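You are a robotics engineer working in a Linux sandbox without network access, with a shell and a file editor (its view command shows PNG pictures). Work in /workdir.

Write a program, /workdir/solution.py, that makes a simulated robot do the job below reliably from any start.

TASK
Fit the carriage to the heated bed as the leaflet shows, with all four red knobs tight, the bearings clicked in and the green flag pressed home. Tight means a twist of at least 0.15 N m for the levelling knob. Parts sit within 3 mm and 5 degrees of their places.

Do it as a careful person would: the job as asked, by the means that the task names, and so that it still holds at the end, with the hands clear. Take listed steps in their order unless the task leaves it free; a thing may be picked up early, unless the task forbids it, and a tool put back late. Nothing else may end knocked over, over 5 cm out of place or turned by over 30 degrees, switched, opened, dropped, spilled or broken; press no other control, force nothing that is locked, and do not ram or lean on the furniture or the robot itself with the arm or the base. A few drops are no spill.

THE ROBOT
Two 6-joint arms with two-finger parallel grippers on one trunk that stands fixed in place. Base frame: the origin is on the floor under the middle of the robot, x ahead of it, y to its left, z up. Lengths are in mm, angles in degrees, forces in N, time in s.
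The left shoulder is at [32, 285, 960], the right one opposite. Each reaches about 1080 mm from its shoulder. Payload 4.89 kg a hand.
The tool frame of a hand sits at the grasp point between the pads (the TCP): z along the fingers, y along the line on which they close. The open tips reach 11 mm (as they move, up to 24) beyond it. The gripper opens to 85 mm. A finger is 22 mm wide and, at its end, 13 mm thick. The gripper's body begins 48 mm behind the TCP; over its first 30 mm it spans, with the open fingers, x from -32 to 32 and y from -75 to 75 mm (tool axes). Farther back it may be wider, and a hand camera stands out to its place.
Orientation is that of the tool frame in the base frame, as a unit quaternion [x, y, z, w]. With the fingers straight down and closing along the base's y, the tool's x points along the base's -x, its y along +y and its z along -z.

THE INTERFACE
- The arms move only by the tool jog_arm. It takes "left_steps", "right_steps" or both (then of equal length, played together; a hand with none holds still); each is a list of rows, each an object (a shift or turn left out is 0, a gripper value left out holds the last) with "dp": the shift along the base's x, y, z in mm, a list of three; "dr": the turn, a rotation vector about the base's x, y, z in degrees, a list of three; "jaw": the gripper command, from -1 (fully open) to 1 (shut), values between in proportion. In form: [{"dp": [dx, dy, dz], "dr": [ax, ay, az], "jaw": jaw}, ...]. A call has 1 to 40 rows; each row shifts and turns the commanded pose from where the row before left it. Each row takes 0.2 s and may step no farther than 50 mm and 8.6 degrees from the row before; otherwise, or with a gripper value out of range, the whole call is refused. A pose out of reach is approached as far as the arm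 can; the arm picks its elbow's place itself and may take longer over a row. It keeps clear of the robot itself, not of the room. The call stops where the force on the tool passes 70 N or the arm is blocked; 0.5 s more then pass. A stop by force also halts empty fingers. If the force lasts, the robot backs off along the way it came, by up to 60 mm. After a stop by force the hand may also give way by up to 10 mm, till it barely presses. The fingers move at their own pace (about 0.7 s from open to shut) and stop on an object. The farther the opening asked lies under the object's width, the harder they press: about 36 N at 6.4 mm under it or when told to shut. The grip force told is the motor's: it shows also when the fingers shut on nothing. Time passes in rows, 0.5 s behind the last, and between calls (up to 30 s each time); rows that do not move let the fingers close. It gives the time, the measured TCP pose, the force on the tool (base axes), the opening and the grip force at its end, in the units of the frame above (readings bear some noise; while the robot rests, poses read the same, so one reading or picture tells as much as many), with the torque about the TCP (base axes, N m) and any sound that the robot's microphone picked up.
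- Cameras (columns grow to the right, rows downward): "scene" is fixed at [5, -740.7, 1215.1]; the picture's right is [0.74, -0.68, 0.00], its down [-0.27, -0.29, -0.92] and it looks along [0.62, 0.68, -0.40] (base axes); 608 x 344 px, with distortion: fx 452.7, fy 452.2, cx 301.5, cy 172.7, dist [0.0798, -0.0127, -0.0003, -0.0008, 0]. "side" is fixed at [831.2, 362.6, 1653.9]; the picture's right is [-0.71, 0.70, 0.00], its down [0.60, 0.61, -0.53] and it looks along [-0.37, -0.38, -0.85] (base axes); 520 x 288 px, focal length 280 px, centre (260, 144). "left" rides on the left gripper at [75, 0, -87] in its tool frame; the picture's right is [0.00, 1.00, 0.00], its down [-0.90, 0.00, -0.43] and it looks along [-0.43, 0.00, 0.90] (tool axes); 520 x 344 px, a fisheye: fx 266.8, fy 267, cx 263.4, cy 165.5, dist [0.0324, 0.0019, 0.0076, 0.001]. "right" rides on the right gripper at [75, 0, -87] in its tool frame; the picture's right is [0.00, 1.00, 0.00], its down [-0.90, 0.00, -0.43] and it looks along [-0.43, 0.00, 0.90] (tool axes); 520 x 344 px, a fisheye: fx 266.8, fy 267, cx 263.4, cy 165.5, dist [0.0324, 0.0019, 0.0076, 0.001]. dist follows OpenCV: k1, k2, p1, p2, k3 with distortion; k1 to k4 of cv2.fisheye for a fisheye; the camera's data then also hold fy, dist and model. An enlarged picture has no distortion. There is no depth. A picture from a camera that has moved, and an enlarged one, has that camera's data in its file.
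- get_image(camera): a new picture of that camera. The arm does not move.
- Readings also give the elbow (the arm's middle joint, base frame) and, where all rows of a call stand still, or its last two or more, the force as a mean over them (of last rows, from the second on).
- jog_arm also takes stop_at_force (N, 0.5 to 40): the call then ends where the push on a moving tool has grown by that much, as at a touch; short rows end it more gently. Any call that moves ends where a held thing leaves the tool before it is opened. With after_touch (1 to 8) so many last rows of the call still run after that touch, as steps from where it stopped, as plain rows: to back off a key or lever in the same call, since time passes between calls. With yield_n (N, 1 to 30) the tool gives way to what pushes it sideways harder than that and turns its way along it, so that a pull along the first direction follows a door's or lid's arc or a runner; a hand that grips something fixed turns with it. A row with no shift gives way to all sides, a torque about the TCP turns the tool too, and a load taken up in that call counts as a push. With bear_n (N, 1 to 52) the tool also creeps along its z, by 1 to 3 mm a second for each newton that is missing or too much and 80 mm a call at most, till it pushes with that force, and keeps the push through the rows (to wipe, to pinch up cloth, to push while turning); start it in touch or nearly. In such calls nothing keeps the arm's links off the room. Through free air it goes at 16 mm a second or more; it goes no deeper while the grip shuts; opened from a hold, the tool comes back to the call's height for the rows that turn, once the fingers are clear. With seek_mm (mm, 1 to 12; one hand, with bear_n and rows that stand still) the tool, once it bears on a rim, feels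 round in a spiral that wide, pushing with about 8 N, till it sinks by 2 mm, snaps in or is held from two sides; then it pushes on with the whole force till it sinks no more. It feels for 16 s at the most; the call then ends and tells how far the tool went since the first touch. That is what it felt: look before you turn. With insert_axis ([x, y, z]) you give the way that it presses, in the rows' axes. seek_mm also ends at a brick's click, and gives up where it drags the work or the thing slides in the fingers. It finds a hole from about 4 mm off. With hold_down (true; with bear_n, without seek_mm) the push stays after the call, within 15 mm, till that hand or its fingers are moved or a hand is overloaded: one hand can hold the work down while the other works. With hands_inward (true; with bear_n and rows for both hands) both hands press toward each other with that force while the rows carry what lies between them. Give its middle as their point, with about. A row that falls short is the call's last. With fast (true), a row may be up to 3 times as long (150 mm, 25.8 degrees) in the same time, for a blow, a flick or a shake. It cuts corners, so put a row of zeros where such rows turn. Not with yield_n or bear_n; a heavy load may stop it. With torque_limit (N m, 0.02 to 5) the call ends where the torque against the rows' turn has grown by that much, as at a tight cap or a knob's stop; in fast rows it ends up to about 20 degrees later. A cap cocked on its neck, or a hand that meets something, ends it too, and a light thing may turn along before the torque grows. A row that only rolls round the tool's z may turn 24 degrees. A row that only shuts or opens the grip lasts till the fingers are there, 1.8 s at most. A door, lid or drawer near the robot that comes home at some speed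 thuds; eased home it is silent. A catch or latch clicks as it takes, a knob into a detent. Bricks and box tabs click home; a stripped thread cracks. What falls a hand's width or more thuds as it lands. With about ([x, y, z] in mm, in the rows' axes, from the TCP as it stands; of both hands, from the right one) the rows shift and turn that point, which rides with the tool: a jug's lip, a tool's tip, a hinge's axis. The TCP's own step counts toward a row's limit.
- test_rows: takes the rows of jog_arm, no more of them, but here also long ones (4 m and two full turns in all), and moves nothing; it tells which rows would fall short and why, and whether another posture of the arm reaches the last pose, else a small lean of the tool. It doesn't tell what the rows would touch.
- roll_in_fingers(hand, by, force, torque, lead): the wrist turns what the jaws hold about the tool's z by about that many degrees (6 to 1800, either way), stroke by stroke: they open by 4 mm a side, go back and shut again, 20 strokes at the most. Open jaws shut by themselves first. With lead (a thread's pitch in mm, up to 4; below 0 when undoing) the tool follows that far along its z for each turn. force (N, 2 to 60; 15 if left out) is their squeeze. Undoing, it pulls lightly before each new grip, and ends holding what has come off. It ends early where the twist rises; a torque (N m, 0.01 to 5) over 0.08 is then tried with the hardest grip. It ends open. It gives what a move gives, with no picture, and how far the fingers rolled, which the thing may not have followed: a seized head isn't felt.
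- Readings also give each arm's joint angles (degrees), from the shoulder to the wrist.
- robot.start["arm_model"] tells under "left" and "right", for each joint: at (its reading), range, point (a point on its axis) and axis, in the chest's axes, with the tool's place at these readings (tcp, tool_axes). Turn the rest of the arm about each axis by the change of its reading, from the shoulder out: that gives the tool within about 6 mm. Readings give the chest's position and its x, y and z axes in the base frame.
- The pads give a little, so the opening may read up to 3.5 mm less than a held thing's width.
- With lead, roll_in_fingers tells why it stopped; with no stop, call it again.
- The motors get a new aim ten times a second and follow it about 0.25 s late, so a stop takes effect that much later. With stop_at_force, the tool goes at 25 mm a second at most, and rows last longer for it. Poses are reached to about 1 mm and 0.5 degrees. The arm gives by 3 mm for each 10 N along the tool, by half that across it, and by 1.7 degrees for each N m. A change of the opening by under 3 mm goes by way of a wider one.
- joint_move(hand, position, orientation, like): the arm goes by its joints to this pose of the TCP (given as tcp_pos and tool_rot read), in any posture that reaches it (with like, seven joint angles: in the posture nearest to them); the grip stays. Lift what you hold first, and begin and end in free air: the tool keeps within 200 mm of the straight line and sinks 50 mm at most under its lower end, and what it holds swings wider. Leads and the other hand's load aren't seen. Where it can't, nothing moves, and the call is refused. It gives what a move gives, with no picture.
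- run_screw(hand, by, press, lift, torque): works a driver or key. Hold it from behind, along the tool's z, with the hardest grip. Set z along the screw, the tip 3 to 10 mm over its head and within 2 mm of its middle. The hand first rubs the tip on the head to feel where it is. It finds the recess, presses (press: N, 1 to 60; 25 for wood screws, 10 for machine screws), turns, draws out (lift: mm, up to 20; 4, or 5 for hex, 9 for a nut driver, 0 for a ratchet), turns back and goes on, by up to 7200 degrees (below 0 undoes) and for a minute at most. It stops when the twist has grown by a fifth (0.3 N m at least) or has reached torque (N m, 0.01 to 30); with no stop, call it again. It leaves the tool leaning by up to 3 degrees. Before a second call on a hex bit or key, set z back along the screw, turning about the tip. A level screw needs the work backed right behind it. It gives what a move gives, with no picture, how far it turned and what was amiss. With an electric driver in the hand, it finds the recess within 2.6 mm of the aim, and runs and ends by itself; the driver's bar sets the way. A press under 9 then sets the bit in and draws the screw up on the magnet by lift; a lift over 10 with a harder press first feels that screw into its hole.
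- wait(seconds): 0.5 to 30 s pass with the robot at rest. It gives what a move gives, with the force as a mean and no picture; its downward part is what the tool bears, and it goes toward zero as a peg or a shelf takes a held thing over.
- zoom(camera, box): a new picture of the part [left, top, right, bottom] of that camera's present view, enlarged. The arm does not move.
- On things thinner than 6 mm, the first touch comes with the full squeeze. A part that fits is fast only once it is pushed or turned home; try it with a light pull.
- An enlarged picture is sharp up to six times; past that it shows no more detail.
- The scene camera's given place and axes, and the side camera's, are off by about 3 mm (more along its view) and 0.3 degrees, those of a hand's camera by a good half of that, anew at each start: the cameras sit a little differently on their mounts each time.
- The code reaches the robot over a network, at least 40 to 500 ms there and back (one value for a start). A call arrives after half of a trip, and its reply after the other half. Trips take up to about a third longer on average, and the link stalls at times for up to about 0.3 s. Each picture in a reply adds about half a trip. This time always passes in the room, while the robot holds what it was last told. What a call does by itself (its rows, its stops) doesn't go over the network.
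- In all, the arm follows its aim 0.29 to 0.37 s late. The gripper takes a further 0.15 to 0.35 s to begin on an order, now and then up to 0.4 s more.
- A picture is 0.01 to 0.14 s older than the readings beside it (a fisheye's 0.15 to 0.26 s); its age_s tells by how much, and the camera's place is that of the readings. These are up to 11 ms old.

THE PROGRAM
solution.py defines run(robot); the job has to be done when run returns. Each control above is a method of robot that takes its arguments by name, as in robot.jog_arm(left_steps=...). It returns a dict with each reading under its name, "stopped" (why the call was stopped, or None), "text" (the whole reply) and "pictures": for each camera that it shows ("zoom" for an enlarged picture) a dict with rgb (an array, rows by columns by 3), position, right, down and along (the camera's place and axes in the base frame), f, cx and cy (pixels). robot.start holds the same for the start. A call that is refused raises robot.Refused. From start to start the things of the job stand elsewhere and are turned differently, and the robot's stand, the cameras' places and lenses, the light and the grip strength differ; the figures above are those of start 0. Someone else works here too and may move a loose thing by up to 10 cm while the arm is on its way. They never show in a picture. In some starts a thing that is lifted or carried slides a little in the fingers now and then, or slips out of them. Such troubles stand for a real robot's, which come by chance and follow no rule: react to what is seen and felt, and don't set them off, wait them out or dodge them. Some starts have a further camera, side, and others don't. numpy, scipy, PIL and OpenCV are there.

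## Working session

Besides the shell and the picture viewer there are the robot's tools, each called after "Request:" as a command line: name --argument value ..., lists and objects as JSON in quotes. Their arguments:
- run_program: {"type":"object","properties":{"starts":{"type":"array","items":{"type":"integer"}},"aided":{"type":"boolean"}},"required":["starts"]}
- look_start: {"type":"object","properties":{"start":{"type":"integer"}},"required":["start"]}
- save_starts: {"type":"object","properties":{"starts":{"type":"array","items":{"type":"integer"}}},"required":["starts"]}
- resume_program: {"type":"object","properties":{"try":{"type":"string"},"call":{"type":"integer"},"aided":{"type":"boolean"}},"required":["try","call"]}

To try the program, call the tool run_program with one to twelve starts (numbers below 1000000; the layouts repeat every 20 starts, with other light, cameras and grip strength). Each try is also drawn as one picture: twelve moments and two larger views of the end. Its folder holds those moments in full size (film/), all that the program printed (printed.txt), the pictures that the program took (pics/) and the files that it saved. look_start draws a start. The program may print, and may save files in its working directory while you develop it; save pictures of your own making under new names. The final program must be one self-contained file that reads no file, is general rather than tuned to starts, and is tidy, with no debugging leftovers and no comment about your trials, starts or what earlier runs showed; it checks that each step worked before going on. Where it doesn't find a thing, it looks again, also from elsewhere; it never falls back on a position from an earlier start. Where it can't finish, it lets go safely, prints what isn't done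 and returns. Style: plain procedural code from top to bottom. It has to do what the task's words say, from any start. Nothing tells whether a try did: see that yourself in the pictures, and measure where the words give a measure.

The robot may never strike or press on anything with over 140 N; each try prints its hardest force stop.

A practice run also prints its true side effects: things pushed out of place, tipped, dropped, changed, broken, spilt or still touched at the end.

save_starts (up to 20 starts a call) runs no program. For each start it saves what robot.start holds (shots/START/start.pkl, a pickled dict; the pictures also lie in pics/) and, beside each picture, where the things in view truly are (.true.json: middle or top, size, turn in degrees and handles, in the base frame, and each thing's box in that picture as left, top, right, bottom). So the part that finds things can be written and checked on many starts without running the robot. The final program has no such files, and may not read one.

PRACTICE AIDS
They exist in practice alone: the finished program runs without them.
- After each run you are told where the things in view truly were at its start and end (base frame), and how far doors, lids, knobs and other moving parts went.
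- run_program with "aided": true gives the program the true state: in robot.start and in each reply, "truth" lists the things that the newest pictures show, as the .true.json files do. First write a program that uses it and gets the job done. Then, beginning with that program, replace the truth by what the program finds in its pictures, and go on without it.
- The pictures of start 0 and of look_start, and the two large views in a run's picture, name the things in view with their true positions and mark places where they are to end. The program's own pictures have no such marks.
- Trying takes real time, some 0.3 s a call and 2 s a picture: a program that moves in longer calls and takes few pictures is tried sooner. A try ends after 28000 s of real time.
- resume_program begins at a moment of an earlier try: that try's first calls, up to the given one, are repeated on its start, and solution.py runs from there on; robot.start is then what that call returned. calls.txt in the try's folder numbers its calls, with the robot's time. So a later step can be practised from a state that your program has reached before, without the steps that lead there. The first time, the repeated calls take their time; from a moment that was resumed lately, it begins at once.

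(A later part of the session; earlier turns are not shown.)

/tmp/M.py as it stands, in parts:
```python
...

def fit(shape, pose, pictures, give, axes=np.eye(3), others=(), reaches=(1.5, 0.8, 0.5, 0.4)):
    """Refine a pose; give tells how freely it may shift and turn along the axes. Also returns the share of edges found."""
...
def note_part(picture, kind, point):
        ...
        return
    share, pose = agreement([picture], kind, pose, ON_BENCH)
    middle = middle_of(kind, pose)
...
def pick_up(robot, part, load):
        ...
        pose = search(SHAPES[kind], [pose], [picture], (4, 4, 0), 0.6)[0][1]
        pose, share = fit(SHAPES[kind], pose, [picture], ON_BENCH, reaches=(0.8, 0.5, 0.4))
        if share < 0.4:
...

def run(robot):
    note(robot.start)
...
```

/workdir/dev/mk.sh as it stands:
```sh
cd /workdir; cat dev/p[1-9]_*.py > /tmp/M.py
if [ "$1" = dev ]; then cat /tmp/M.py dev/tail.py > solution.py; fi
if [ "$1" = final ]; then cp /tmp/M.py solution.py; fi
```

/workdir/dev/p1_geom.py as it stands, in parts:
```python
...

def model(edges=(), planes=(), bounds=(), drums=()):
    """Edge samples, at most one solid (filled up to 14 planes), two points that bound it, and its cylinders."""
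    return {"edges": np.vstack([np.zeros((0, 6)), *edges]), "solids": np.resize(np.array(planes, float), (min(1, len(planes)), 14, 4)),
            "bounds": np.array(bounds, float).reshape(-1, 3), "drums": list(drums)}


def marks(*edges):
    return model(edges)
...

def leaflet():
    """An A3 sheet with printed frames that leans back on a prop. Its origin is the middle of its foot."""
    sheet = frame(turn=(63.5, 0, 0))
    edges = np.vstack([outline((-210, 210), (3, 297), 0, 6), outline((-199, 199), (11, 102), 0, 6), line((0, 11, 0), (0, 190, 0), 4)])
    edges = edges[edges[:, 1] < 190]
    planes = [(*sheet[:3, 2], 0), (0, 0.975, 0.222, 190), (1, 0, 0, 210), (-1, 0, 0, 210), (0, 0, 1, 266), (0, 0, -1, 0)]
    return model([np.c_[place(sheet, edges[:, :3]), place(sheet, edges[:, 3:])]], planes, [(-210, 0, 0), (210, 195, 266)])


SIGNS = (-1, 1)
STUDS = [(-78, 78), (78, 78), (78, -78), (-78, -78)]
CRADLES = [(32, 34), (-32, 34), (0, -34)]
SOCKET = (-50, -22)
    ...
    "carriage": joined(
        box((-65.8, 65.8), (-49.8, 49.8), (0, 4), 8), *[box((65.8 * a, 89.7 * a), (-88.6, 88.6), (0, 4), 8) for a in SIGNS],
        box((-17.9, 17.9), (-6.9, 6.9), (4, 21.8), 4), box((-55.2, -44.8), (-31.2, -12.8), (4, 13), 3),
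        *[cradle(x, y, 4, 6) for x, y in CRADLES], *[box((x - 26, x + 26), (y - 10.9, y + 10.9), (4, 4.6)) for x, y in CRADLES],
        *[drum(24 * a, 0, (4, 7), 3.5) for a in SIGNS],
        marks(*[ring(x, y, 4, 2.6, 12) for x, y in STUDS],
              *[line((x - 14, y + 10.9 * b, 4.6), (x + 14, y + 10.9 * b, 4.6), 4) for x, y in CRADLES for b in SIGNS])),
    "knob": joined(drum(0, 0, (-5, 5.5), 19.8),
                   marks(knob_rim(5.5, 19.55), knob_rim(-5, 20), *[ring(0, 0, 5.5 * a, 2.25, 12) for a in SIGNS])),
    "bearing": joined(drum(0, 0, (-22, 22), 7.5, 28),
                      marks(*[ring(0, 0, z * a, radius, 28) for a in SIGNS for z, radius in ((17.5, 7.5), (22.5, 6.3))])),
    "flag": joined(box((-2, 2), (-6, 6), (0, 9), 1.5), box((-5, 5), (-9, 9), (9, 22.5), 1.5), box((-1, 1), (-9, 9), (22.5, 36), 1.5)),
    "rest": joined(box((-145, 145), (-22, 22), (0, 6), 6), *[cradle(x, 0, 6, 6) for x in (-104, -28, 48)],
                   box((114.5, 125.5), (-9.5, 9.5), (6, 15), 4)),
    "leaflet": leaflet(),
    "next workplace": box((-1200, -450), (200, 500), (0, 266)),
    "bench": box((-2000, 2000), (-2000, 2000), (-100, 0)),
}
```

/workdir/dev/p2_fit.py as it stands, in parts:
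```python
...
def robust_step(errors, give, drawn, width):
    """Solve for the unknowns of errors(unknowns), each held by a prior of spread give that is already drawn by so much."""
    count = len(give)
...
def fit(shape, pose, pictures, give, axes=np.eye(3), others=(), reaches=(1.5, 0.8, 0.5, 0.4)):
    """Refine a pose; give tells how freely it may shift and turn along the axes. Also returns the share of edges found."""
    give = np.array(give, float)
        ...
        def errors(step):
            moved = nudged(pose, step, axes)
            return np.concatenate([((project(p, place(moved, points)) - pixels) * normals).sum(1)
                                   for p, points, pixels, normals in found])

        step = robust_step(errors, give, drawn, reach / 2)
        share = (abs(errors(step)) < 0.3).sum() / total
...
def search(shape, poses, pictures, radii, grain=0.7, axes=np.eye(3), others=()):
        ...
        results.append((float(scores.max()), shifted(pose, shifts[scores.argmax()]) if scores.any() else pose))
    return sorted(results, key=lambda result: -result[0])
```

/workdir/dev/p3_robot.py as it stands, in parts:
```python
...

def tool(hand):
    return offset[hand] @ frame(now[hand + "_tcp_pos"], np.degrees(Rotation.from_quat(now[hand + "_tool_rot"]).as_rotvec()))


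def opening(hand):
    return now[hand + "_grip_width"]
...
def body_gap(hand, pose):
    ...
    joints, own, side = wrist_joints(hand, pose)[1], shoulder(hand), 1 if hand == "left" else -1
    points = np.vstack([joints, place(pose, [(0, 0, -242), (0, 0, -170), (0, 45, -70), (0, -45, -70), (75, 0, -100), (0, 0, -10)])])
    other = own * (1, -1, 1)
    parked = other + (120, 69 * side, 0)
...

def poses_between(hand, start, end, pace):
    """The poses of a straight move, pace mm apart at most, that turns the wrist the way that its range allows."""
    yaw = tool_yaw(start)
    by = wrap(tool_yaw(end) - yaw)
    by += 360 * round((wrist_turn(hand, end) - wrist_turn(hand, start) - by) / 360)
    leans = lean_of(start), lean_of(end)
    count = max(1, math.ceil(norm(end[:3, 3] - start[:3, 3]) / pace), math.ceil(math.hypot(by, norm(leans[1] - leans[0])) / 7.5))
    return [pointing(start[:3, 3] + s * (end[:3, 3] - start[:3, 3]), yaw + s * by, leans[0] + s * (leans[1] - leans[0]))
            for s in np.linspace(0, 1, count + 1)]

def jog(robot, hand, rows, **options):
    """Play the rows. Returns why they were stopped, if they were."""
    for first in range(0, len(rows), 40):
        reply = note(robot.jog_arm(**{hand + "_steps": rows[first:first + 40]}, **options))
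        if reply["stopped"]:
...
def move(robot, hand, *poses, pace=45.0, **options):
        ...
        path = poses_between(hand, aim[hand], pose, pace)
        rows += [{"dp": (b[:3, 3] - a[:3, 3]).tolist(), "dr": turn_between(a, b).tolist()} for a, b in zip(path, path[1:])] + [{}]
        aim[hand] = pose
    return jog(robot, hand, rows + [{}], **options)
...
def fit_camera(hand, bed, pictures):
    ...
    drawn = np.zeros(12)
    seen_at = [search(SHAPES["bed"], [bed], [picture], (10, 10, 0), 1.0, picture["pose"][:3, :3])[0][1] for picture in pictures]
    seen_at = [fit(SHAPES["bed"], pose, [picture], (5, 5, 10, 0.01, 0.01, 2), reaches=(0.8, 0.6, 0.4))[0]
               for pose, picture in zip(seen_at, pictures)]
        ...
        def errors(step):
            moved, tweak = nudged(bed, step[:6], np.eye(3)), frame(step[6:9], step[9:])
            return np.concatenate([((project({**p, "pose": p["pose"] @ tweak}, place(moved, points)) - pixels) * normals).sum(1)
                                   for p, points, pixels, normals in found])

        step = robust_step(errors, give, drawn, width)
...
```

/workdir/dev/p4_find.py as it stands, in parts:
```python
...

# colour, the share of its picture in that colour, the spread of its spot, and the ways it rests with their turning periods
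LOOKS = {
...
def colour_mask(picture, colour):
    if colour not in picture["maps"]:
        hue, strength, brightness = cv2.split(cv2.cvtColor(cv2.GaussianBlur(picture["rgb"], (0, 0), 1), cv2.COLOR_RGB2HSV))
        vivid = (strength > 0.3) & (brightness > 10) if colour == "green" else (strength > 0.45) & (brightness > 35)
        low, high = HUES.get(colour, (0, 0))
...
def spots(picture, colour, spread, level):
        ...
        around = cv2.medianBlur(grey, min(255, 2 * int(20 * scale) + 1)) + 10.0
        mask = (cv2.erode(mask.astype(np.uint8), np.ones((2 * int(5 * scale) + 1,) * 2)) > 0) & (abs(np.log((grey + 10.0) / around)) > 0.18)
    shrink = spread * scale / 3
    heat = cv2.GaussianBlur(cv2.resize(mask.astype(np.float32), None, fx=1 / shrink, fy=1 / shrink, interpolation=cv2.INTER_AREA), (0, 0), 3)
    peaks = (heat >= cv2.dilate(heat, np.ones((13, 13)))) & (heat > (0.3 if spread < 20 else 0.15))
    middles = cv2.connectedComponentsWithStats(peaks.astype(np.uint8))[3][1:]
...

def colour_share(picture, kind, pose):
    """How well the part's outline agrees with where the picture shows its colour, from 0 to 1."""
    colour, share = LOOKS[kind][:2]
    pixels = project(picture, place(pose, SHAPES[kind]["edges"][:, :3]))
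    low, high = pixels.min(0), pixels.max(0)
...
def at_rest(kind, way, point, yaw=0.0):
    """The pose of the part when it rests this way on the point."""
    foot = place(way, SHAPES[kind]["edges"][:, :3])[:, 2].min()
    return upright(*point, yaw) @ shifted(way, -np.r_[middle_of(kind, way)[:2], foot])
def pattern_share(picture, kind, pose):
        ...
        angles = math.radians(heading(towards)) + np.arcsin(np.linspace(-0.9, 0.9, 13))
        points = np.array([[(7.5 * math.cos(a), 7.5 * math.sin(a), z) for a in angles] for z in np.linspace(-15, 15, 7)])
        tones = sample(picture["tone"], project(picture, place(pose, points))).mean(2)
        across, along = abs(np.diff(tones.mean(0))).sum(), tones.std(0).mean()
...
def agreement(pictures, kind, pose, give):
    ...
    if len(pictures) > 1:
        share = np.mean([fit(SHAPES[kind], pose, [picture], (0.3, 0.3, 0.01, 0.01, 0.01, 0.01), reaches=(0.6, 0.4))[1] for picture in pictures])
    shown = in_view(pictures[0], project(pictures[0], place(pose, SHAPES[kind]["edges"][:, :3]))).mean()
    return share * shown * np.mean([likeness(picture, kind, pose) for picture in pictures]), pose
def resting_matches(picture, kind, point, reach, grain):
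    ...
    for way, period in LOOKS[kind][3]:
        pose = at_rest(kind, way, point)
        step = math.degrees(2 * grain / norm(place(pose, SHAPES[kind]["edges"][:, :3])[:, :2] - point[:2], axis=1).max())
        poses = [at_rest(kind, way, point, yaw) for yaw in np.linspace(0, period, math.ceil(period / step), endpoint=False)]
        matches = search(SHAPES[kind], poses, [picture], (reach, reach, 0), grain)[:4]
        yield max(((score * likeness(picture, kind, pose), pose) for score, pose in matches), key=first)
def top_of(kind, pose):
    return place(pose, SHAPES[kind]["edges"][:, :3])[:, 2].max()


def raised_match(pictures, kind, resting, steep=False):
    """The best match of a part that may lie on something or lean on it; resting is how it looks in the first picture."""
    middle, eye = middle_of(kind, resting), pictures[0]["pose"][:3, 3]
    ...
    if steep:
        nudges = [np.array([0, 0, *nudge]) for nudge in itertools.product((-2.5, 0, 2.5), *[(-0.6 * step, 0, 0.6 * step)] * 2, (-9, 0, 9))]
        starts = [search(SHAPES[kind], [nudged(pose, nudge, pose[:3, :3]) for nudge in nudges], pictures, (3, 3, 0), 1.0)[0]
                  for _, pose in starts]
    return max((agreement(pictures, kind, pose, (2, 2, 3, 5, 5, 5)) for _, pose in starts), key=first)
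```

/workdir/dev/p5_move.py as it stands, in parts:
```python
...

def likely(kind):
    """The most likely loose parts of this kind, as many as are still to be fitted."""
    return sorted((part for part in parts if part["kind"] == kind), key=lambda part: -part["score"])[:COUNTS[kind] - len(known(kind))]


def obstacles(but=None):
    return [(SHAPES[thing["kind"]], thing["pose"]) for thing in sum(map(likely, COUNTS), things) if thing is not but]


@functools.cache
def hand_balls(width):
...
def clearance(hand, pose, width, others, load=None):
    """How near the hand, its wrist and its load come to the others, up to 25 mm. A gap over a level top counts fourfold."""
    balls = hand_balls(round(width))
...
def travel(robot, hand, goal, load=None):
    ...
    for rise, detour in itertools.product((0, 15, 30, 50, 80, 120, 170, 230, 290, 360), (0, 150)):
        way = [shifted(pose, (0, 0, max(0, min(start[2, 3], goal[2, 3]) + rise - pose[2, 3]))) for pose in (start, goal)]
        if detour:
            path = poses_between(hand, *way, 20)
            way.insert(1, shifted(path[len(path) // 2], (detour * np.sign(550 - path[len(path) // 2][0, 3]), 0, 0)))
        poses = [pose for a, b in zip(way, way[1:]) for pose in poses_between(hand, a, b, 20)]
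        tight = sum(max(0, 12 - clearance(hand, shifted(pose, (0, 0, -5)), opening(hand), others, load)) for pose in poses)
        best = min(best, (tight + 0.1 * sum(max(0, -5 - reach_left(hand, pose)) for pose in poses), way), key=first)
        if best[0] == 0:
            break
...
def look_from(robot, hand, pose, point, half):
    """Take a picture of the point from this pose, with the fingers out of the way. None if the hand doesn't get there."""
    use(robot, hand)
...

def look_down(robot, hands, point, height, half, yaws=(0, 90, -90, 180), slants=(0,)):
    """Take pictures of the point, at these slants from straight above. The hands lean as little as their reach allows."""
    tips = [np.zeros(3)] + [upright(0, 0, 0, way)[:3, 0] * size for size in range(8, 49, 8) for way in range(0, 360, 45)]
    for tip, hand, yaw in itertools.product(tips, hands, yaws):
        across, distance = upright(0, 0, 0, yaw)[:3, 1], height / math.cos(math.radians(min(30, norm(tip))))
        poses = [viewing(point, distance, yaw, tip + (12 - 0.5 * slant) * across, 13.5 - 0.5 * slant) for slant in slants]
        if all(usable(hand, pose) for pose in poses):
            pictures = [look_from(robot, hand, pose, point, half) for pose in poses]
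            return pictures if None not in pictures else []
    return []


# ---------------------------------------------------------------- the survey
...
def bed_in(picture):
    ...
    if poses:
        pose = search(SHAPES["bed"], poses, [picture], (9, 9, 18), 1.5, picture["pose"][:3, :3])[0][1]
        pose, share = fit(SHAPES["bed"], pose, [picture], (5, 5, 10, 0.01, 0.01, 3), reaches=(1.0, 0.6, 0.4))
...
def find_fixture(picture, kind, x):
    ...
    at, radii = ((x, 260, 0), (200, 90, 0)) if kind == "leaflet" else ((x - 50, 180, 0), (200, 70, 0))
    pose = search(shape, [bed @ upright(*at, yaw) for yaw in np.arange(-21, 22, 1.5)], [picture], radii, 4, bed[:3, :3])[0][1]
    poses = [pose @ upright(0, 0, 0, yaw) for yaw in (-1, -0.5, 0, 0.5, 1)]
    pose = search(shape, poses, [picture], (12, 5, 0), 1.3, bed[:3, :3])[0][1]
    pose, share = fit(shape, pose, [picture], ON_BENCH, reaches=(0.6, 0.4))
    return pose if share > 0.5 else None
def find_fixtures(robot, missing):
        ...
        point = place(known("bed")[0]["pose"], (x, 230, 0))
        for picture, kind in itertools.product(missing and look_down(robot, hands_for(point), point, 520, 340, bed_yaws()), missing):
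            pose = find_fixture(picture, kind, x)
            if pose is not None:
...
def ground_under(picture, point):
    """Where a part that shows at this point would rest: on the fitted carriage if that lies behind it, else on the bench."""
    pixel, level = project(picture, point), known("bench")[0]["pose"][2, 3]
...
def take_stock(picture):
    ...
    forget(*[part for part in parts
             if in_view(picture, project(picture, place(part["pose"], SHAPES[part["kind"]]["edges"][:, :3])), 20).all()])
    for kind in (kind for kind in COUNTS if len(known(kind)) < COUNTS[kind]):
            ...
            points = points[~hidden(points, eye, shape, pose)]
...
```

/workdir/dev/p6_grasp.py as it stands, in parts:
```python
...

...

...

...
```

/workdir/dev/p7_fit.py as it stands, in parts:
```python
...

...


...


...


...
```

```bash
cd /workdir; cat > /tmp/tidy1.py <<'EOF'
from ed import *
# ---- part 1
put('model','''
def model(edges=(), planes=(), bounds=(), drums=()):
    """Edge samples, at most one solid (filled up to 14 planes), two points that bound it, and its cylinders."""
    return {"edges": np.vstack([np.zeros((0, 6)), *edges]),
            "solids": np.resize(np.array(planes, float), (min(1, len(planes)), 14, 4)),
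            "bounds": np.array(bounds, float).reshape(-1, 3), "drums": list(drums)}
''')
put('leaflet','''
def leaflet():
    """An A3 sheet with printed frames that leans back on a prop. Its origin is the middle of its foot."""
    sheet = frame(turn=(63.5, 0, 0))
    edges = np.vstack([outline((-210, 210), (3, 297), 0, 6), outline((-199, 199), (11, 102), 0, 6),
                       line((0, 11, 0), (0, 190, 0), 4)])
    edges = edges[edges[:, 1] < 190]
    edges = np.c_[place(sheet, edges[:, :3]), place(sheet, edges[:, 3:])]
    planes = [(*sheet[:3, 2], 0), (0, 0.975, 0.222, 190), (1, 0, 0, 210), (-1, 0, 0, 210),
              (0, 0, 1, 266), (0, 0, -1, 0)]
    return model([edges], planes, [(-210, 0, 0), (210, 195, 266)])
''')
sub(1,'''        box((-65.8, 65.8), (-49.8, 49.8), (0, 4), 8), *[box(''','''        box((-65.8, 65.8), (-49.8, 49.8), (0, 4), 8),
        *[box(''')
sub(1,'''for x, y in CRADLES], *[box((x - 26''','''for x, y in CRADLES],
        *[box((x - 26''')
cut(1,'''    "knob": joined(''','''    "rest": joined''','''    "knob": joined(
        drum(0, 0, (-5, 5.5), 19.8),
        marks(knob_rim(5.5, 19.55), knob_rim(-5, 20), *[ring(0, 0, 5.5 * a, 2.25, 12) for a in SIGNS])),
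    "bearing": joined(
        drum(0, 0, (-22, 22), 7.5, 28),
        marks(*[ring(0, 0, z * a, radius, 28) for a in SIGNS for z, radius in ((17.5, 7.5), (22.5, 6.3))])),
    "flag": joined(
        box((-2, 2), (-6, 6), (0, 9), 1.5), box((-5, 5), (-9, 9), (9, 22.5), 1.5),
        box((-1, 1), (-9, 9), (22.5, 36), 1.5)),
''')
sub(1,'''    "rest": joined(box((-145, 145), (-22, 22), (0, 6), 6), *[cradle(x, 0, 6, 6) for x in (-104, -28, 48)],
                   box(''','''    "rest": joined(
        box((-145, 145), (-22, 22), (0, 6), 6), *[cradle(x, 0, 6, 6) for x in (-104, -28, 48)],
        box(''')
# ---- part 2
sub(2,'"""Solve for the unknowns of errors(unknowns), each held by a prior of spread give that is already drawn by so much."""',
 '"""Solve for the unknowns of errors(unknowns); each has a prior of spread give, already drawn by so much."""')
sub(2,'"""Refine a pose; give tells how freely it may shift and turn along the axes. Also returns the share of edges found."""',
 '"""Refine a pose, and tell the share of edges found. give is how freely it may shift and turn along the axes."""')
sub(2,'''    return sorted(results, key=lambda result: -result[0])
''','''    return sorted(results, key=lambda result: -result[0])


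def best_pose(shape, poses, picture, radii, grain, axes=np.eye(3), others=()):
    return search(shape, poses, [picture], radii, grain, axes, others)[0][1]
''')
# ---- part 3
put('tool','''
def tool(hand):
    turn = np.degrees(Rotation.from_quat(now[hand + "_tool_rot"]).as_rotvec())
    return offset[hand] @ frame(now[hand + "_tcp_pos"], turn)
''')
sub(3,'''    points = np.vstack([joints, place(pose, [(0, 0, -242), (0, 0, -170), (0, 45, -70), (0, -45, -70), (75, 0, -100), (0, 0, -10)])])
''','''    on_hand = [(0, 0, -242), (0, 0, -170), (0, 45, -70), (0, -45, -70), (75, 0, -100), (0, 0, -10)]
    points = np.vstack([joints, place(pose, on_hand)])
''')
put('poses_between','''
def poses_between(hand, start, end, pace):
    """The poses of a straight move, pace mm apart at most, that turns the wrist the way that its range allows."""
    yaw, lean = tool_yaw(start), lean_of(start)
    shift, tip, turn = end[:3, 3] - start[:3, 3], lean_of(end) - lean, wrap(tool_yaw(end) - yaw)
    turn += 360 * round((wrist_turn(hand, end) - wrist_turn(hand, start) - turn) / 360)
    count = max(1, math.ceil(norm(shift) / pace), math.ceil(math.hypot(turn, norm(tip)) / 7.5))
    return [pointing(start[:3, 3] + s * shift, yaw + s * turn, lean + s * tip) for s in np.linspace(0, 1, count + 1)]
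''')
sub(3,'''    for first in range(0, len(rows), 40):
        reply = note(robot.jog_arm(**{hand + "_steps": rows[first:first + 40]}, **options))''','''    for done in range(0, len(rows), 40):
        reply = note(robot.jog_arm(**{hand + "_steps": rows[done:done + 40]}, **options))''')
sub(3,'''        rows += [{"dp": (b[:3, 3] - a[:3, 3]).tolist(), "dr": turn_between(a, b).tolist()} for a, b in zip(path, path[1:])] + [{}]
''','''        for a, b in zip(path, path[1:]):
            rows.append({"dp": (b[:3, 3] - a[:3, 3]).tolist(), "dr": turn_between(a, b).tolist()})
        rows.append({})
''')
sub(3,'''    seen_at = [search(SHAPES["bed"], [bed], [picture], (10, 10, 0), 1.0, picture["pose"][:3, :3])[0][1] for picture in pictures]
''','''    seen_at = [best_pose(SHAPES["bed"], [bed], p, (10, 10, 0), 1.0, p["pose"][:3, :3]) for p in pictures]
''')
sub(3,'''            return np.concatenate([((project({**p, "pose": p["pose"] @ tweak}, place(moved, points)) - pixels) * normals).sum(1)
                                   for p, points, pixels, normals in found])
''','''            return np.concatenate([
                ((project({**p, "pose": p["pose"] @ tweak}, place(moved, points)) - pixels) * normals).sum(1)
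                for p, points, pixels, normals in found])
''')
# ---- part 4
sub(4,'# colour, the share of its picture in that colour, the spread of its spot, and the ways it rests with their turning periods',
 '# colour, how much of the part shows it, the spread of its spot, and the ways it rests with their turning periods')
sub(4,'''        hue, strength, brightness = cv2.split(cv2.cvtColor(cv2.GaussianBlur(picture["rgb"], (0, 0), 1), cv2.COLOR_RGB2HSV))
''','''        smooth = cv2.GaussianBlur(picture["rgb"], (0, 0), 1)
        hue, strength, brightness = cv2.split(cv2.cvtColor(smooth, cv2.COLOR_RGB2HSV))
''')
sub(4,'''        mask = (cv2.erode(mask.astype(np.uint8), np.ones((2 * int(5 * scale) + 1,) * 2)) > 0) & (abs(np.log((grey + 10.0) / around)) > 0.18)
''','''        colourless = cv2.erode(mask.astype(np.uint8), np.ones((2 * int(5 * scale) + 1,) * 2)) > 0
        mask = colourless & (abs(np.log((grey + 10.0) / around)) > 0.18)
''')
sub(4,'''    heat = cv2.GaussianBlur(cv2.resize(mask.astype(np.float32), None, fx=1 / shrink, fy=1 / shrink, interpolation=cv2.INTER_AREA), (0, 0), 3)
''','''    small = cv2.resize(mask.astype(np.float32), None, fx=1 / shrink, fy=1 / shrink, interpolation=cv2.INTER_AREA)
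    heat = cv2.GaussianBlur(small, (0, 0), 3)
''')
sub(4,'''        points = np.array([[(7.5 * math.cos(a), 7.5 * math.sin(a), z) for a in angles] for z in np.linspace(-15, 15, 7)])
''','''        points = np.array([[(7.5 * math.cos(a), 7.5 * math.sin(a), z) for a in angles] for z in range(-15, 16, 5)])
''')
sub(4,'''        share = np.mean([fit(SHAPES[kind], pose, [picture], (0.3, 0.3, 0.01, 0.01, 0.01, 0.01), reaches=(0.6, 0.4))[1] for picture in pictures])
''','''        stiff = (0.3, 0.3, 0.01, 0.01, 0.01, 0.01)
        share = np.mean([fit(SHAPES[kind], pose, [picture], stiff, reaches=(0.6, 0.4))[1] for picture in pictures])
''')
sub(4,'''        pose = at_rest(kind, way, point)
        step = math.degrees(2 * grain / norm(place(pose, SHAPES[kind]["edges"][:, :3])[:, :2] - point[:2], axis=1).max())
        poses = [at_rest(kind, way, point, yaw) for yaw in np.linspace(0, period, math.ceil(period / step), endpoint=False)]
''','''        radius = norm(edge_points(kind, at_rest(kind, way, point))[:, :2] - point[:2], axis=1).max()
        count = math.ceil(period / math.degrees(2 * grain / radius))
        poses = [at_rest(kind, way, point, period * k / count) for k in range(count)]
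''')
sub(4,'''def colour_share(''','''def edge_points(kind, pose):
    return place(pose, SHAPES[kind]["edges"][:, :3])


def colour_share(''')
sub(4,'"""The best match of a part that may lie on something or lean on it; resting is how it looks in the first picture."""',
 '"""The best match of a part that may lie or lean on something; resting is how it looks in the first picture."""')
sub(4,'''        nudges = [np.array([0, 0, *nudge]) for nudge in itertools.product((-2.5, 0, 2.5), *[(-0.6 * step, 0, 0.6 * step)] * 2, (-9, 0, 9))]
        starts = [search(SHAPES[kind], [nudged(pose, nudge, pose[:3, :3]) for nudge in nudges], pictures, (3, 3, 0), 1.0)[0]
                  for _, pose in starts]
''','''        nudges = np.array(list(itertools.product([0], [0], *[(-1, 0, 1)] * 4))) * (0, 0, 2.5, 0.6 * step, 0.6 * step, 9)
        groups = [[nudged(pose, nudge, pose[:3, :3]) for nudge in nudges] for _, pose in starts]
        starts = [search(SHAPES[kind], poses, pictures, (3, 3, 0), 1.0)[0] for poses in groups]
''')
import re
for n in (4,5):
    s=open(fn(n)).read()
    s=s.replace('place(pose, SHAPES[kind]["edges"][:, :3])','edge_points(kind, pose)').replace('place(way, SHAPES[kind]["edges"][:, :3])','edge_points(kind, way)')
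    s=s.replace('    return edge_points(kind, pose)\n','    return place(pose, SHAPES[kind]["edges"][:, :3])\n')
    s=s.replace('place(part["pose"], SHAPES[part["kind"]]["edges"][:, :3])','edge_points(part["kind"], part["pose"])')
    open(fn(n),'w').write(s)
# ---- part 5
put('likely','''
def likely(kind):
    """The most likely loose parts of this kind, as many as are still to be fitted."""
    ranked = sorted((part for part in parts if part["kind"] == kind), key=lambda part: -part["score"])
    return ranked[:COUNTS[kind] - len(known(kind))]


def shapes_of(chosen, but=None):
    return [(SHAPES[thing["kind"]], thing["pose"]) for thing in chosen if thing is not but]
''')
put('obstacles','''
def obstacles(but=None):
    return shapes_of(sum(map(likely, COUNTS), things), but)
''')
sub(5,'"""How near the hand, its wrist and its load come to the others, up to 25 mm. A gap over a level top counts fourfold."""',
 '"""How near the hand, its wrist and its load come to the others, up to 25 mm. A gap over a top counts fourfold."""')
sub(5,'''        way = [shifted(pose, (0, 0, max(0, min(start[2, 3], goal[2, 3]) + rise - pose[2, 3]))) for pose in (start, goal)]
''','''        height = min(start[2, 3], goal[2, 3]) + rise
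        way = [shifted(pose, (0, 0, max(0, height - pose[2, 3]))) for pose in (start, goal)]
''')
sub(5,'''            way.insert(1, shifted(path[len(path) // 2], (detour * np.sign(550 - path[len(path) // 2][0, 3]), 0, 0)))
''','''            halfway = path[len(path) // 2]
            way.insert(1, shifted(halfway, (detour * np.sign(550 - halfway[0, 3]), 0, 0)))
''')
sub(5,'''        tight = sum(max(0, 12 - clearance(hand, shifted(pose, (0, 0, -5)), opening(hand), others, load)) for pose in poses)
        best = min(best, (tight + 0.1 * sum(max(0, -5 - reach_left(hand, pose)) for pose in poses), way), key=first)
''','''        gaps = [clearance(hand, shifted(pose, (0, 0, -5)), opening(hand), others, load) for pose in poses]
        beyond = sum(max(0, -5 - reach_left(hand, pose)) for pose in poses)
        best = min(best, (sum(max(0, 12 - gap) for gap in gaps) + 0.1 * beyond, way), key=first)
''')
sub(5,'"""Take a picture of the point from this pose, with the fingers out of the way. None if the hand doesn\'t get there."""',
 '"""Take a picture of the point from this pose, with the fingers open. None if the hand doesn\'t get there."""')
put('look_down','''
def look_down(robot, hands, point, height, half, yaws=(0, 90, -90, 180), slants=(0,)):
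    """Take pictures of the point at these slants from above. The hands lean as little as their reach allows."""
    tips = [upright(0, 0, 0, way)[:3, 0] * size for size in range(8, 49, 8) for way in range(0, 360, 45)]
    for tip, hand, yaw in itertools.product([np.zeros(3)] + tips, hands, yaws):
        across, distance = upright(0, 0, 0, yaw)[:3, 1], height / math.cos(math.radians(min(30, norm(tip))))
        poses = [viewing(point, distance, yaw, tip + (12 - slant / 2) * across, 13.5 - slant / 2) for slant in slants]
        if all(usable(hand, pose) for pose in poses):
            pictures = [look_from(robot, hand, pose, point, half) for pose in poses]
            return pictures if None not in pictures else []
    return []
''')
sub(5,'''search(SHAPES["bed"], poses, [picture], (9, 9, 18), 1.5, picture["pose"][:3, :3])[0][1]''','''best_pose(SHAPES["bed"], poses, picture, (9, 9, 18), 1.5, picture["pose"][:3, :3])''')
sub(5,'''    pose = search(shape, [bed @ upright(*at, yaw) for yaw in np.arange(-21, 22, 1.5)], [picture], radii, 4, bed[:3, :3])[0][1]
    poses = [pose @ upright(0, 0, 0, yaw) for yaw in (-1, -0.5, 0, 0.5, 1)]
    pose = search(shape, poses, [picture], (12, 5, 0), 1.3, bed[:3, :3])[0][1]
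''','''    poses = [bed @ upright(*at, yaw) for yaw in np.arange(-21, 22, 1.5)]
    pose = best_pose(shape, poses, picture, radii, 4, bed[:3, :3])
    poses = [pose @ upright(0, 0, 0, yaw) for yaw in (-1, -0.5, 0, 0.5, 1)]
    pose = best_pose(shape, poses, picture, (12, 5, 0), 1.3, bed[:3, :3])
''')
sub(5,'''        for picture, kind in itertools.product(missing and look_down(robot, hands_for(point), point, 520, 340, bed_yaws()), missing):
''','''        pictures = look_down(robot, hands_for(point), point, 520, 340, bed_yaws()) if missing else []
        for picture, kind in itertools.product(pictures, missing):
''')
sub(5,'"""Where a part that shows at this point would rest: on the fitted carriage if that lies behind it, else on the bench."""',
 '"""Where a part that shows at this point rests: on the fitted carriage if that is behind it, else on the bench."""')
sub(5,'''[(SHAPES[thing["kind"]], thing["pose"]) for thing in known("leaflet") + known(kind)]''','''shapes_of(known("leaflet") + known(kind))''')
sub(5,'''    restings = [pose for score, pose in resting_matches(pictures[0], kind, ground, 16, max(1.0, radius_of(kind) / 50)) if score > 0.03]
''','''    grain = max(1.0, radius_of(kind) / 50)
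    restings = [pose for score, pose in resting_matches(pictures[0], kind, ground, 16, grain) if score > 0.03]
''')
# ---- part 6
sub(6,'# the point between the pads, how far below it the fingertips reach (deepest and least), and the width along each closing axis',
 '# the point between the pads, how far below it the fingertips reach (most and least), and the width by closing axis')
sub(6,'''        extra, spare = min(((0.3 * (11 - spare) + crowding(hand, pose, width + spare, others), spare) for spare in (11, 6)), key=first)
        if cost + extra < best["cost"] and clearance(hand, pose, width + spare, own) > 0.8:
            if key not in releases:
                releases[key] = plan_release(hand, kind, held, width, seats, others)[0]
            if cost + extra + releases[key] < best["cost"]:
                best = {"cost": cost + extra + releases[key], "kind": kind, "hand": hand, "pose": pose, "width": width, "open": width + spare}
''','''        cost, spare = min((cost + 0.3 * (11 - spare) + crowding(hand, pose, width + spare, others), spare)
                          for spare in (11, 6))
        if cost < best["cost"] and clearance(hand, pose, width + spare, own) > 0.8:
            if key not in releases:
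                releases[key] = plan_release(hand, kind, held, width, seats, others)[0]
            cost += releases[key]
            if cost < best["cost"]:
                best = {"cost": cost, "kind": kind, "hand": hand, "pose": pose, "width": width, "open": width + spare}
''')
sub(6,'search(shape, [pose], [picture], (7, 2, 0), 0.5, axes)[0][1]','best_pose(shape, [pose], picture, (7, 2, 0), 0.5, axes)')
sub(6,'''    slid, share = max((fit(shape, start, [picture], (0.3, 1, 2, 0.5, 4, 1.5), axes, reaches=reaches)
                       for _, start in search(shape, poses, [picture], (0, 2, 0), 0.7, axes)[:4]), key=lambda pair: pair[1])
''','''    fits = [fit(shape, start, [picture], (0.3, 1, 2, 0.5, 4, 1.5), axes, reaches=reaches)
            for _, start in search(shape, poses, [picture], (0, 2, 0), 0.7, axes)[:4]]
    slid, share = max(fits, key=lambda pair: pair[1])
''')
sub(6,'search(SHAPES[kind], [pose], [picture], (4, 4, 0), 0.6)[0][1]','best_pose(SHAPES[kind], [pose], picture, (4, 4, 0), 0.6)')
# ---- part 7
cut(7,'FITS = {','def measure_base','''FITS = {
    "strain relief": (36, 0, 4, 8),
    "short spacer": (32, 0, 4, 8),
    "long spacer": (36, 0, 4, 8),
    "carriage": (18, 0, 4, 10),
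    "knob": (14, 4.7, 6.3, 8),
    "bearing": (5.5, 0, 1.5, 5),
    "flag": (8.4, 0, 6.3, 17),
}

# the parts that hold fast to their seats, and up to what height over them: there they must never be pulled at
CATCHES = {"knob": 8, "bearing": 1.5, "flag": 6}

# the twist (N m) that a knob has to take; well over the 0.15 asked, as the reading is noisy
TIGHT = 0.28


def fitted_shapes(but=None):
    return shapes_of((thing for thing in things if thing["kind"] in COUNTS), but)


''')
sub(7,'''    pose = search(shape, [base["pose"]], [picture], (2, 2, 0), 0.5, others=others)[0][1]
    pose, share = fit(shape, pose, [picture], (0.5, 0.5, 0.01, 0.005, 0.005, 0.1), others=others, reaches=(0.8, 0.5, 0.4))
''','''    pose = best_pose(shape, [base["pose"]], picture, (2, 2, 0), 0.5, others=others)
    pose, share = fit(shape, pose, [picture], (0.5, 0.5, 0.01, 0.005, 0.005, 0.1), others=others)
''')
sub(7,'"""Bring the load over its seat and measure it there. Returns the tool\'s goal; None if the load is lost or sits badly."""',
 '"""Bring the load over its seat and measure it there. Returns the tool\'s goal; None if the load is lost or awry."""')
sub(7,'''        chosen = plan_release(hand, kind, load["held"], load["width"], like_seats(kind, base["pose"] @ seat), obstacles())[1]
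''','''        seats = like_seats(kind, base["pose"] @ seat)
        chosen = plan_release(hand, kind, load["held"], load["width"], seats, obstacles())[1]
''')
sub(7,'''            jog(robot, hand, [{}] * 3, bear_n=min(10, force + 3), seek_mm=3 if kind == "bearing" else 4, insert_axis=[0, 0, -1])
''','''            spiral = 3 if kind == "bearing" else 4
            jog(robot, hand, [{}] * 3, bear_n=min(10, force + 3), seek_mm=spiral, insert_axis=[0, 0, -1])
''')
sub(7,'''    hand, pose = min(itertools.product(HANDS, poses), key=lambda pair: reach_cost(*pair) + norm(tool(pair[0])[:3, 3] - pair[1][:3, 3]) / 200)
''','''    options = [(reach_cost(hand, pose) + norm(tool(hand)[:3, 3] - pose[:3, 3]) / 200, hand, pose)
               for hand in HANDS for pose in poses]
    _, hand, pose = min(options, key=first)
''')
sub(7,'"""Press on the part with the shut fingertips. True if they find its top at the height that it has when it is home."""',
 '"""Press on the part with the shut fingertips. True if they find its top as high as it is when it is home."""')
sub(7,'''    hand, goal = handiest(robot, [pointing(top, heading(seat[:3, 2 if kind == "bearing" else 1]) + turn) for turn in (90, -90)])
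''','''    lengthwise = heading(seat[:3, 2 if kind == "bearing" else 1])
    hand, goal = handiest(robot, [pointing(top, lengthwise + turn) for turn in (90, -90)])
''')
sub(7,'''            pose = search(shape, [seat], [picture], (2.5, 2.5, 0), 0.5, others=others)[0][1]
            pose, share = fit(shape, pose, [picture], (0.5, 0.5, 0.01, 0.005, 0.005, 1), others=others, reaches=(0.8, 0.5, 0.4))
''','''            pose = best_pose(shape, [seat], picture, (2.5, 2.5, 0), 0.5, others=others)
            pose, share = fit(shape, pose, [picture], (0.5, 0.5, 0.01, 0.005, 0.005, 1), others=others)
''')
sub(7,'"""Tighten or press home a part that sits on its seat, and note it as fitted if it then holds."""','"""Tighten or press home a part that sits on its seat. Returns its pose if it then holds."""')
sub(7,'''    """Measure the part, take it and fit it. Returns its pose if that worked; if not, the part tells where to look for it.

    A part that can't be taken in a way that suits its seat is moved to a free spot, and turned over as far as the hand can.
''','''    """Measure the part, take it and fit it. Returns its pose if that worked; if not, the part tells where it was left.

    A part that can't be taken in a way that suits its seat is moved to a free spot, and turned over if need be.
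''')
sub(7,'''        shift, aligned = (base["pose"] @ seat)[:3, :3] @ off[:3, 3], (abs(off[2, 2]) if kind == "bearing" else off[2, 2]) > 0.97
''','''        shift = (part["pose"] - base["pose"] @ seat)[:3, 3]
        aligned = (abs(off[2, 2]) if kind == "bearing" else off[2, 2]) > 0.97
''')
sub(7,'''    print(f"Not done: {amiss}. Still to be fitted: {', '.join(step[0] for step in todo)}." if amiss else "All parts are fitted.")
''','''    if amiss:
        print(f"Not done: {amiss}. Still to be fitted: {', '.join(step[0] for step in todo)}.")
    else:
        print("All parts are fitted.")
''')
EOF
PYTHONPATH=dev python3 /tmp/tidy1.py; grep -n "fit(" dev/p*.py | grep -v "reaches" 
```

```text
dev/p7_fit.py:44:    pose, share = fit(shape, pose, [picture], (0.5, 0.5, 0.01, 0.005, 0.005, 0.1), others=others)
dev/p7_fit.py:168:            pose, share = fit(shape, pose, [picture], (0.5, 0.5, 0.01, 0.005, 0.005, 1), others=others)
```

```bash
cd /workdir; cat > /tmp/tidy2.py <<'EOF'
from ed import *
sub(2,'reaches=(1.5, 0.8, 0.5, 0.4)','reaches=(0.8, 0.5, 0.4)')
sub(6,'ON_BENCH, reaches=(0.8, 0.5, 0.4))','ON_BENCH)')
cut(7,'def run(robot):',None,'''def let_go_safely(robot):
    """Lower what a hand still holds till it touches, open the fingers and lift the hands clear."""
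    for hand in HANDS:
        aim[hand] = tool(hand)
        if now[hand + "_finger_force"] > 5 and opening(hand) > 3:
            move(robot, hand, shifted(aim[hand], (0, 0, BENCH_GUESS - aim[hand][2, 3])), pace=1.5, stop_at_force=4)
            set_opening(robot, hand, opening(hand) + 6)
        move(robot, hand, shifted(aim[hand], (0, 0, 50)), pace=10)


def run(robot):
    note(robot.start)
    for hand in HANDS:
        offset[hand], mount[hand] = np.eye(4), np.eye(4)
        aim[hand], lens[hand], arm[hand] = tool(hand), robot.start["pictures"][hand], robot.start["arm_model"][hand]
    todo = list(STEPS)
    try:
        amiss = prepare(robot)
        while todo and not amiss:
            kind, base, seat = todo[0]
            if fit_part(robot, kind, known(base)[0], seat):
                todo.pop(0)
            else:
                amiss = f"the {kind} could not be fitted"
    except robot.Refused as refusal:
        amiss = f"the robot refused a call ({refusal})"
        let_go_safely(robot)
    for hand in HANDS:
        travel(robot, hand, rest_pose(hand))
    if amiss:
        print(f"Not done: {amiss}. Still to be fitted: {', '.join(step[0] for step in todo)}.")
    else:
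        print("All parts are fitted.")
''')
s=open('dev/tail.py').read()
s=s.replace("if caller=='between_fingers': _LAST['steady']=r","if caller=='between_fingers' and a[3][0]==2: _LAST['steady']=r")
s=s.replace("('SLID' if r is None else '')+' d '","('SLID lost' if r is None else '' if np.allclose(a[0]['hand'][1]@r,_LAST['steady'][0]) else 'SLID to '+_r(r[:3,3]-a[1]['held'][:3,3])+_r(turn_between(a[1]['held'],r)))+' d '")
s=s.replace("_run=run\n","""_try=try_part
def try_part(robot,*a):
    if now['t']>3200: raise RuntimeError('time cap')
    return _try(robot,*a)
_run=run
""")
open('dev/tail.py','w').write(s)
EOF
PYTHONPATH=dev python3 /tmp/tidy2.py; sh dev/mk.sh dev; awk 'length>120' /tmp/M.py; python3 -c "
import sys; sys.path.insert(0,'/tmp'); import M; print('ok')"; cat /tmp/l.py | head -50; grep -n "extract_stack" dev/tail.py
```

```text
ok
import sys,glob,pickle,cv2,numpy as np,time
sys.path[:0]=['/tmp','/workdir/dev']
import M,dbg
NAME={'bearing':'linear bearing','knob':'levelling knob','flag':'end stop flag','carriage':'bed carriage'}
def full(p):
    rgb=cv2.imdecode(p['jpg'],1).astype(np.float32)
    return {**p,'rgb':rgb,'tone':np.log(cv2.GaussianBlur(rgb,(0,0),1.0)+25),'maps':{},'hand':(M.fingers(85),p['tool'])}
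def cases(kinds):
    for f in sorted(glob.glob('/workdir/runs/*/locate.pkl')):
        d=pickle.load(open(f,'rb')); M.things[:]=d['things']; M.parts[:]=d['parts']
        for i,l in enumerate(d['looks']):
            k=l['part']['kind']
            if k not in kinds or not l['pics']: continue
            ts=[t for t in l['truth'] if NAME.get(k,k) in str(t.get('name'))]
            m=M.middle_of(k,l['part']['pose'])
            t=min(ts,key=lambda t:np.linalg.norm(np.array(t['centre'])-m)) if ts else None
            yield f.split('/')[-2][-2:]+f':{i}',l['part'],[full(p) for p in l['pics']],t
if __name__=='__main__':
    ims=[]
    for name,part,pics,t in cases(sys.argv[1].split(',')):
        k=part['kind']; t0=time.time(); ok=M.locate(part,pics); T=part['pose']; m=M.middle_of(k,T)
        e=m-np.array(t['centre']); ax=T[:3,2]
        turn=t['yaw']
        if k=='bearing':
            h=M.heading(ax); e=M.upright(0,0,0,-h)[:3,:3]@e; extra=f"yaw {(h-turn+45)%90-45:5.1f} tilt {np.degrees(np.arcsin(ax[2])):5.1f}"
        else: extra=f"tilt {np.degrees(np.arccos(min(1,abs(ax[2])))):5.1f}"
        print(name,k,ok,np.round(e,1),extra,'z',t['centre'][2],'T',t['tilt'],getattr(M,'DBG',''),f'{time.time()-t0:.1f}s',flush=True)
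        for p in pics:
            im=dbg.overlay(M,p,[(k,T)]); s=260/max(im.shape[:2]); im=cv2.resize(im,None,fx=s,fy=s,interpolation=cv2.INTER_AREA)
            c=np.zeros((260,260,3),np.uint8); c[:im.shape[0],:im.shape[1]]=im[:260,:260]; cv2.putText(c,name,(2,12),0,0.45,(0,255,255),1); ims.append(c)
    while len(ims)%6: ims.append(ims[0]*0)
    for j in range(0,len(ims),30):
        cv2.imwrite(f'/tmp/l{j//30}.png',np.vstack([np.hstack(ims[i:i+6]) for i in range(j,min(j+30,len(ims)),6)]))
22:    caller=traceback.extract_stack(limit=3)[0].name
```

```bash
cd /workdir; timeout 300 python3 /tmp/l.py "knob,short spacer" | head -8
```

```text
60:1 knob True [-0.3 -0.6  0.9] tilt   0.0 z 745.0 T 0  1.3s
60:2 knob True [-0.5 -0.9  0.9] tilt   0.0 z 745.0 T 0  1.0s
60:6 short spacer True [-1.  -0.4  0.1] tilt   0.0 z 747.0 T 0  0.6s
61:1 knob True [ 0.6 -0.4  1.4] tilt   0.0 z 745.0 T 0  1.0s
61:2 knob True [0.6 0.  1.4] tilt   0.0 z 745.0 T 0  0.9s
61:6 short spacer True [0.1 0.2 0.6] tilt   0.0 z 747.0 T 0  0.6s
62:1 knob True [0.5 1.  0.1] tilt   0.0 z 745.0 T 0  1.0s
62:2 knob True [0.4 0.9 0.1] tilt   0.0 z 745.0 T 0  1.0s
Traceback (most recent call last):
  File "/tmp/l.py", line 27, in <module>
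    print(name,k,ok,np.round(e,1),extra,'z',t['centre'][2],'T',t['tilt'],getattr(M,'DBG',''),f'{time.time()-t0:.1f}s',flush=True)
    ~~~~~^^^^^^^^^^^^^^^^^^^^^^^^^^^^^^^^^^^^^^^^^^^^^^^^^^^^^^^^^^^^^^^^^^^^^^^^^^^^^^^^^^^^^^^^^^^^^^^^^^^^^^^^^^^^^^^^^^^^^^^^
BrokenPipeError: [Errno 32] Broken pipe
Exception ignored on flushing sys.stdout:
BrokenPipeError: [Errno 32] Broken pipe
```

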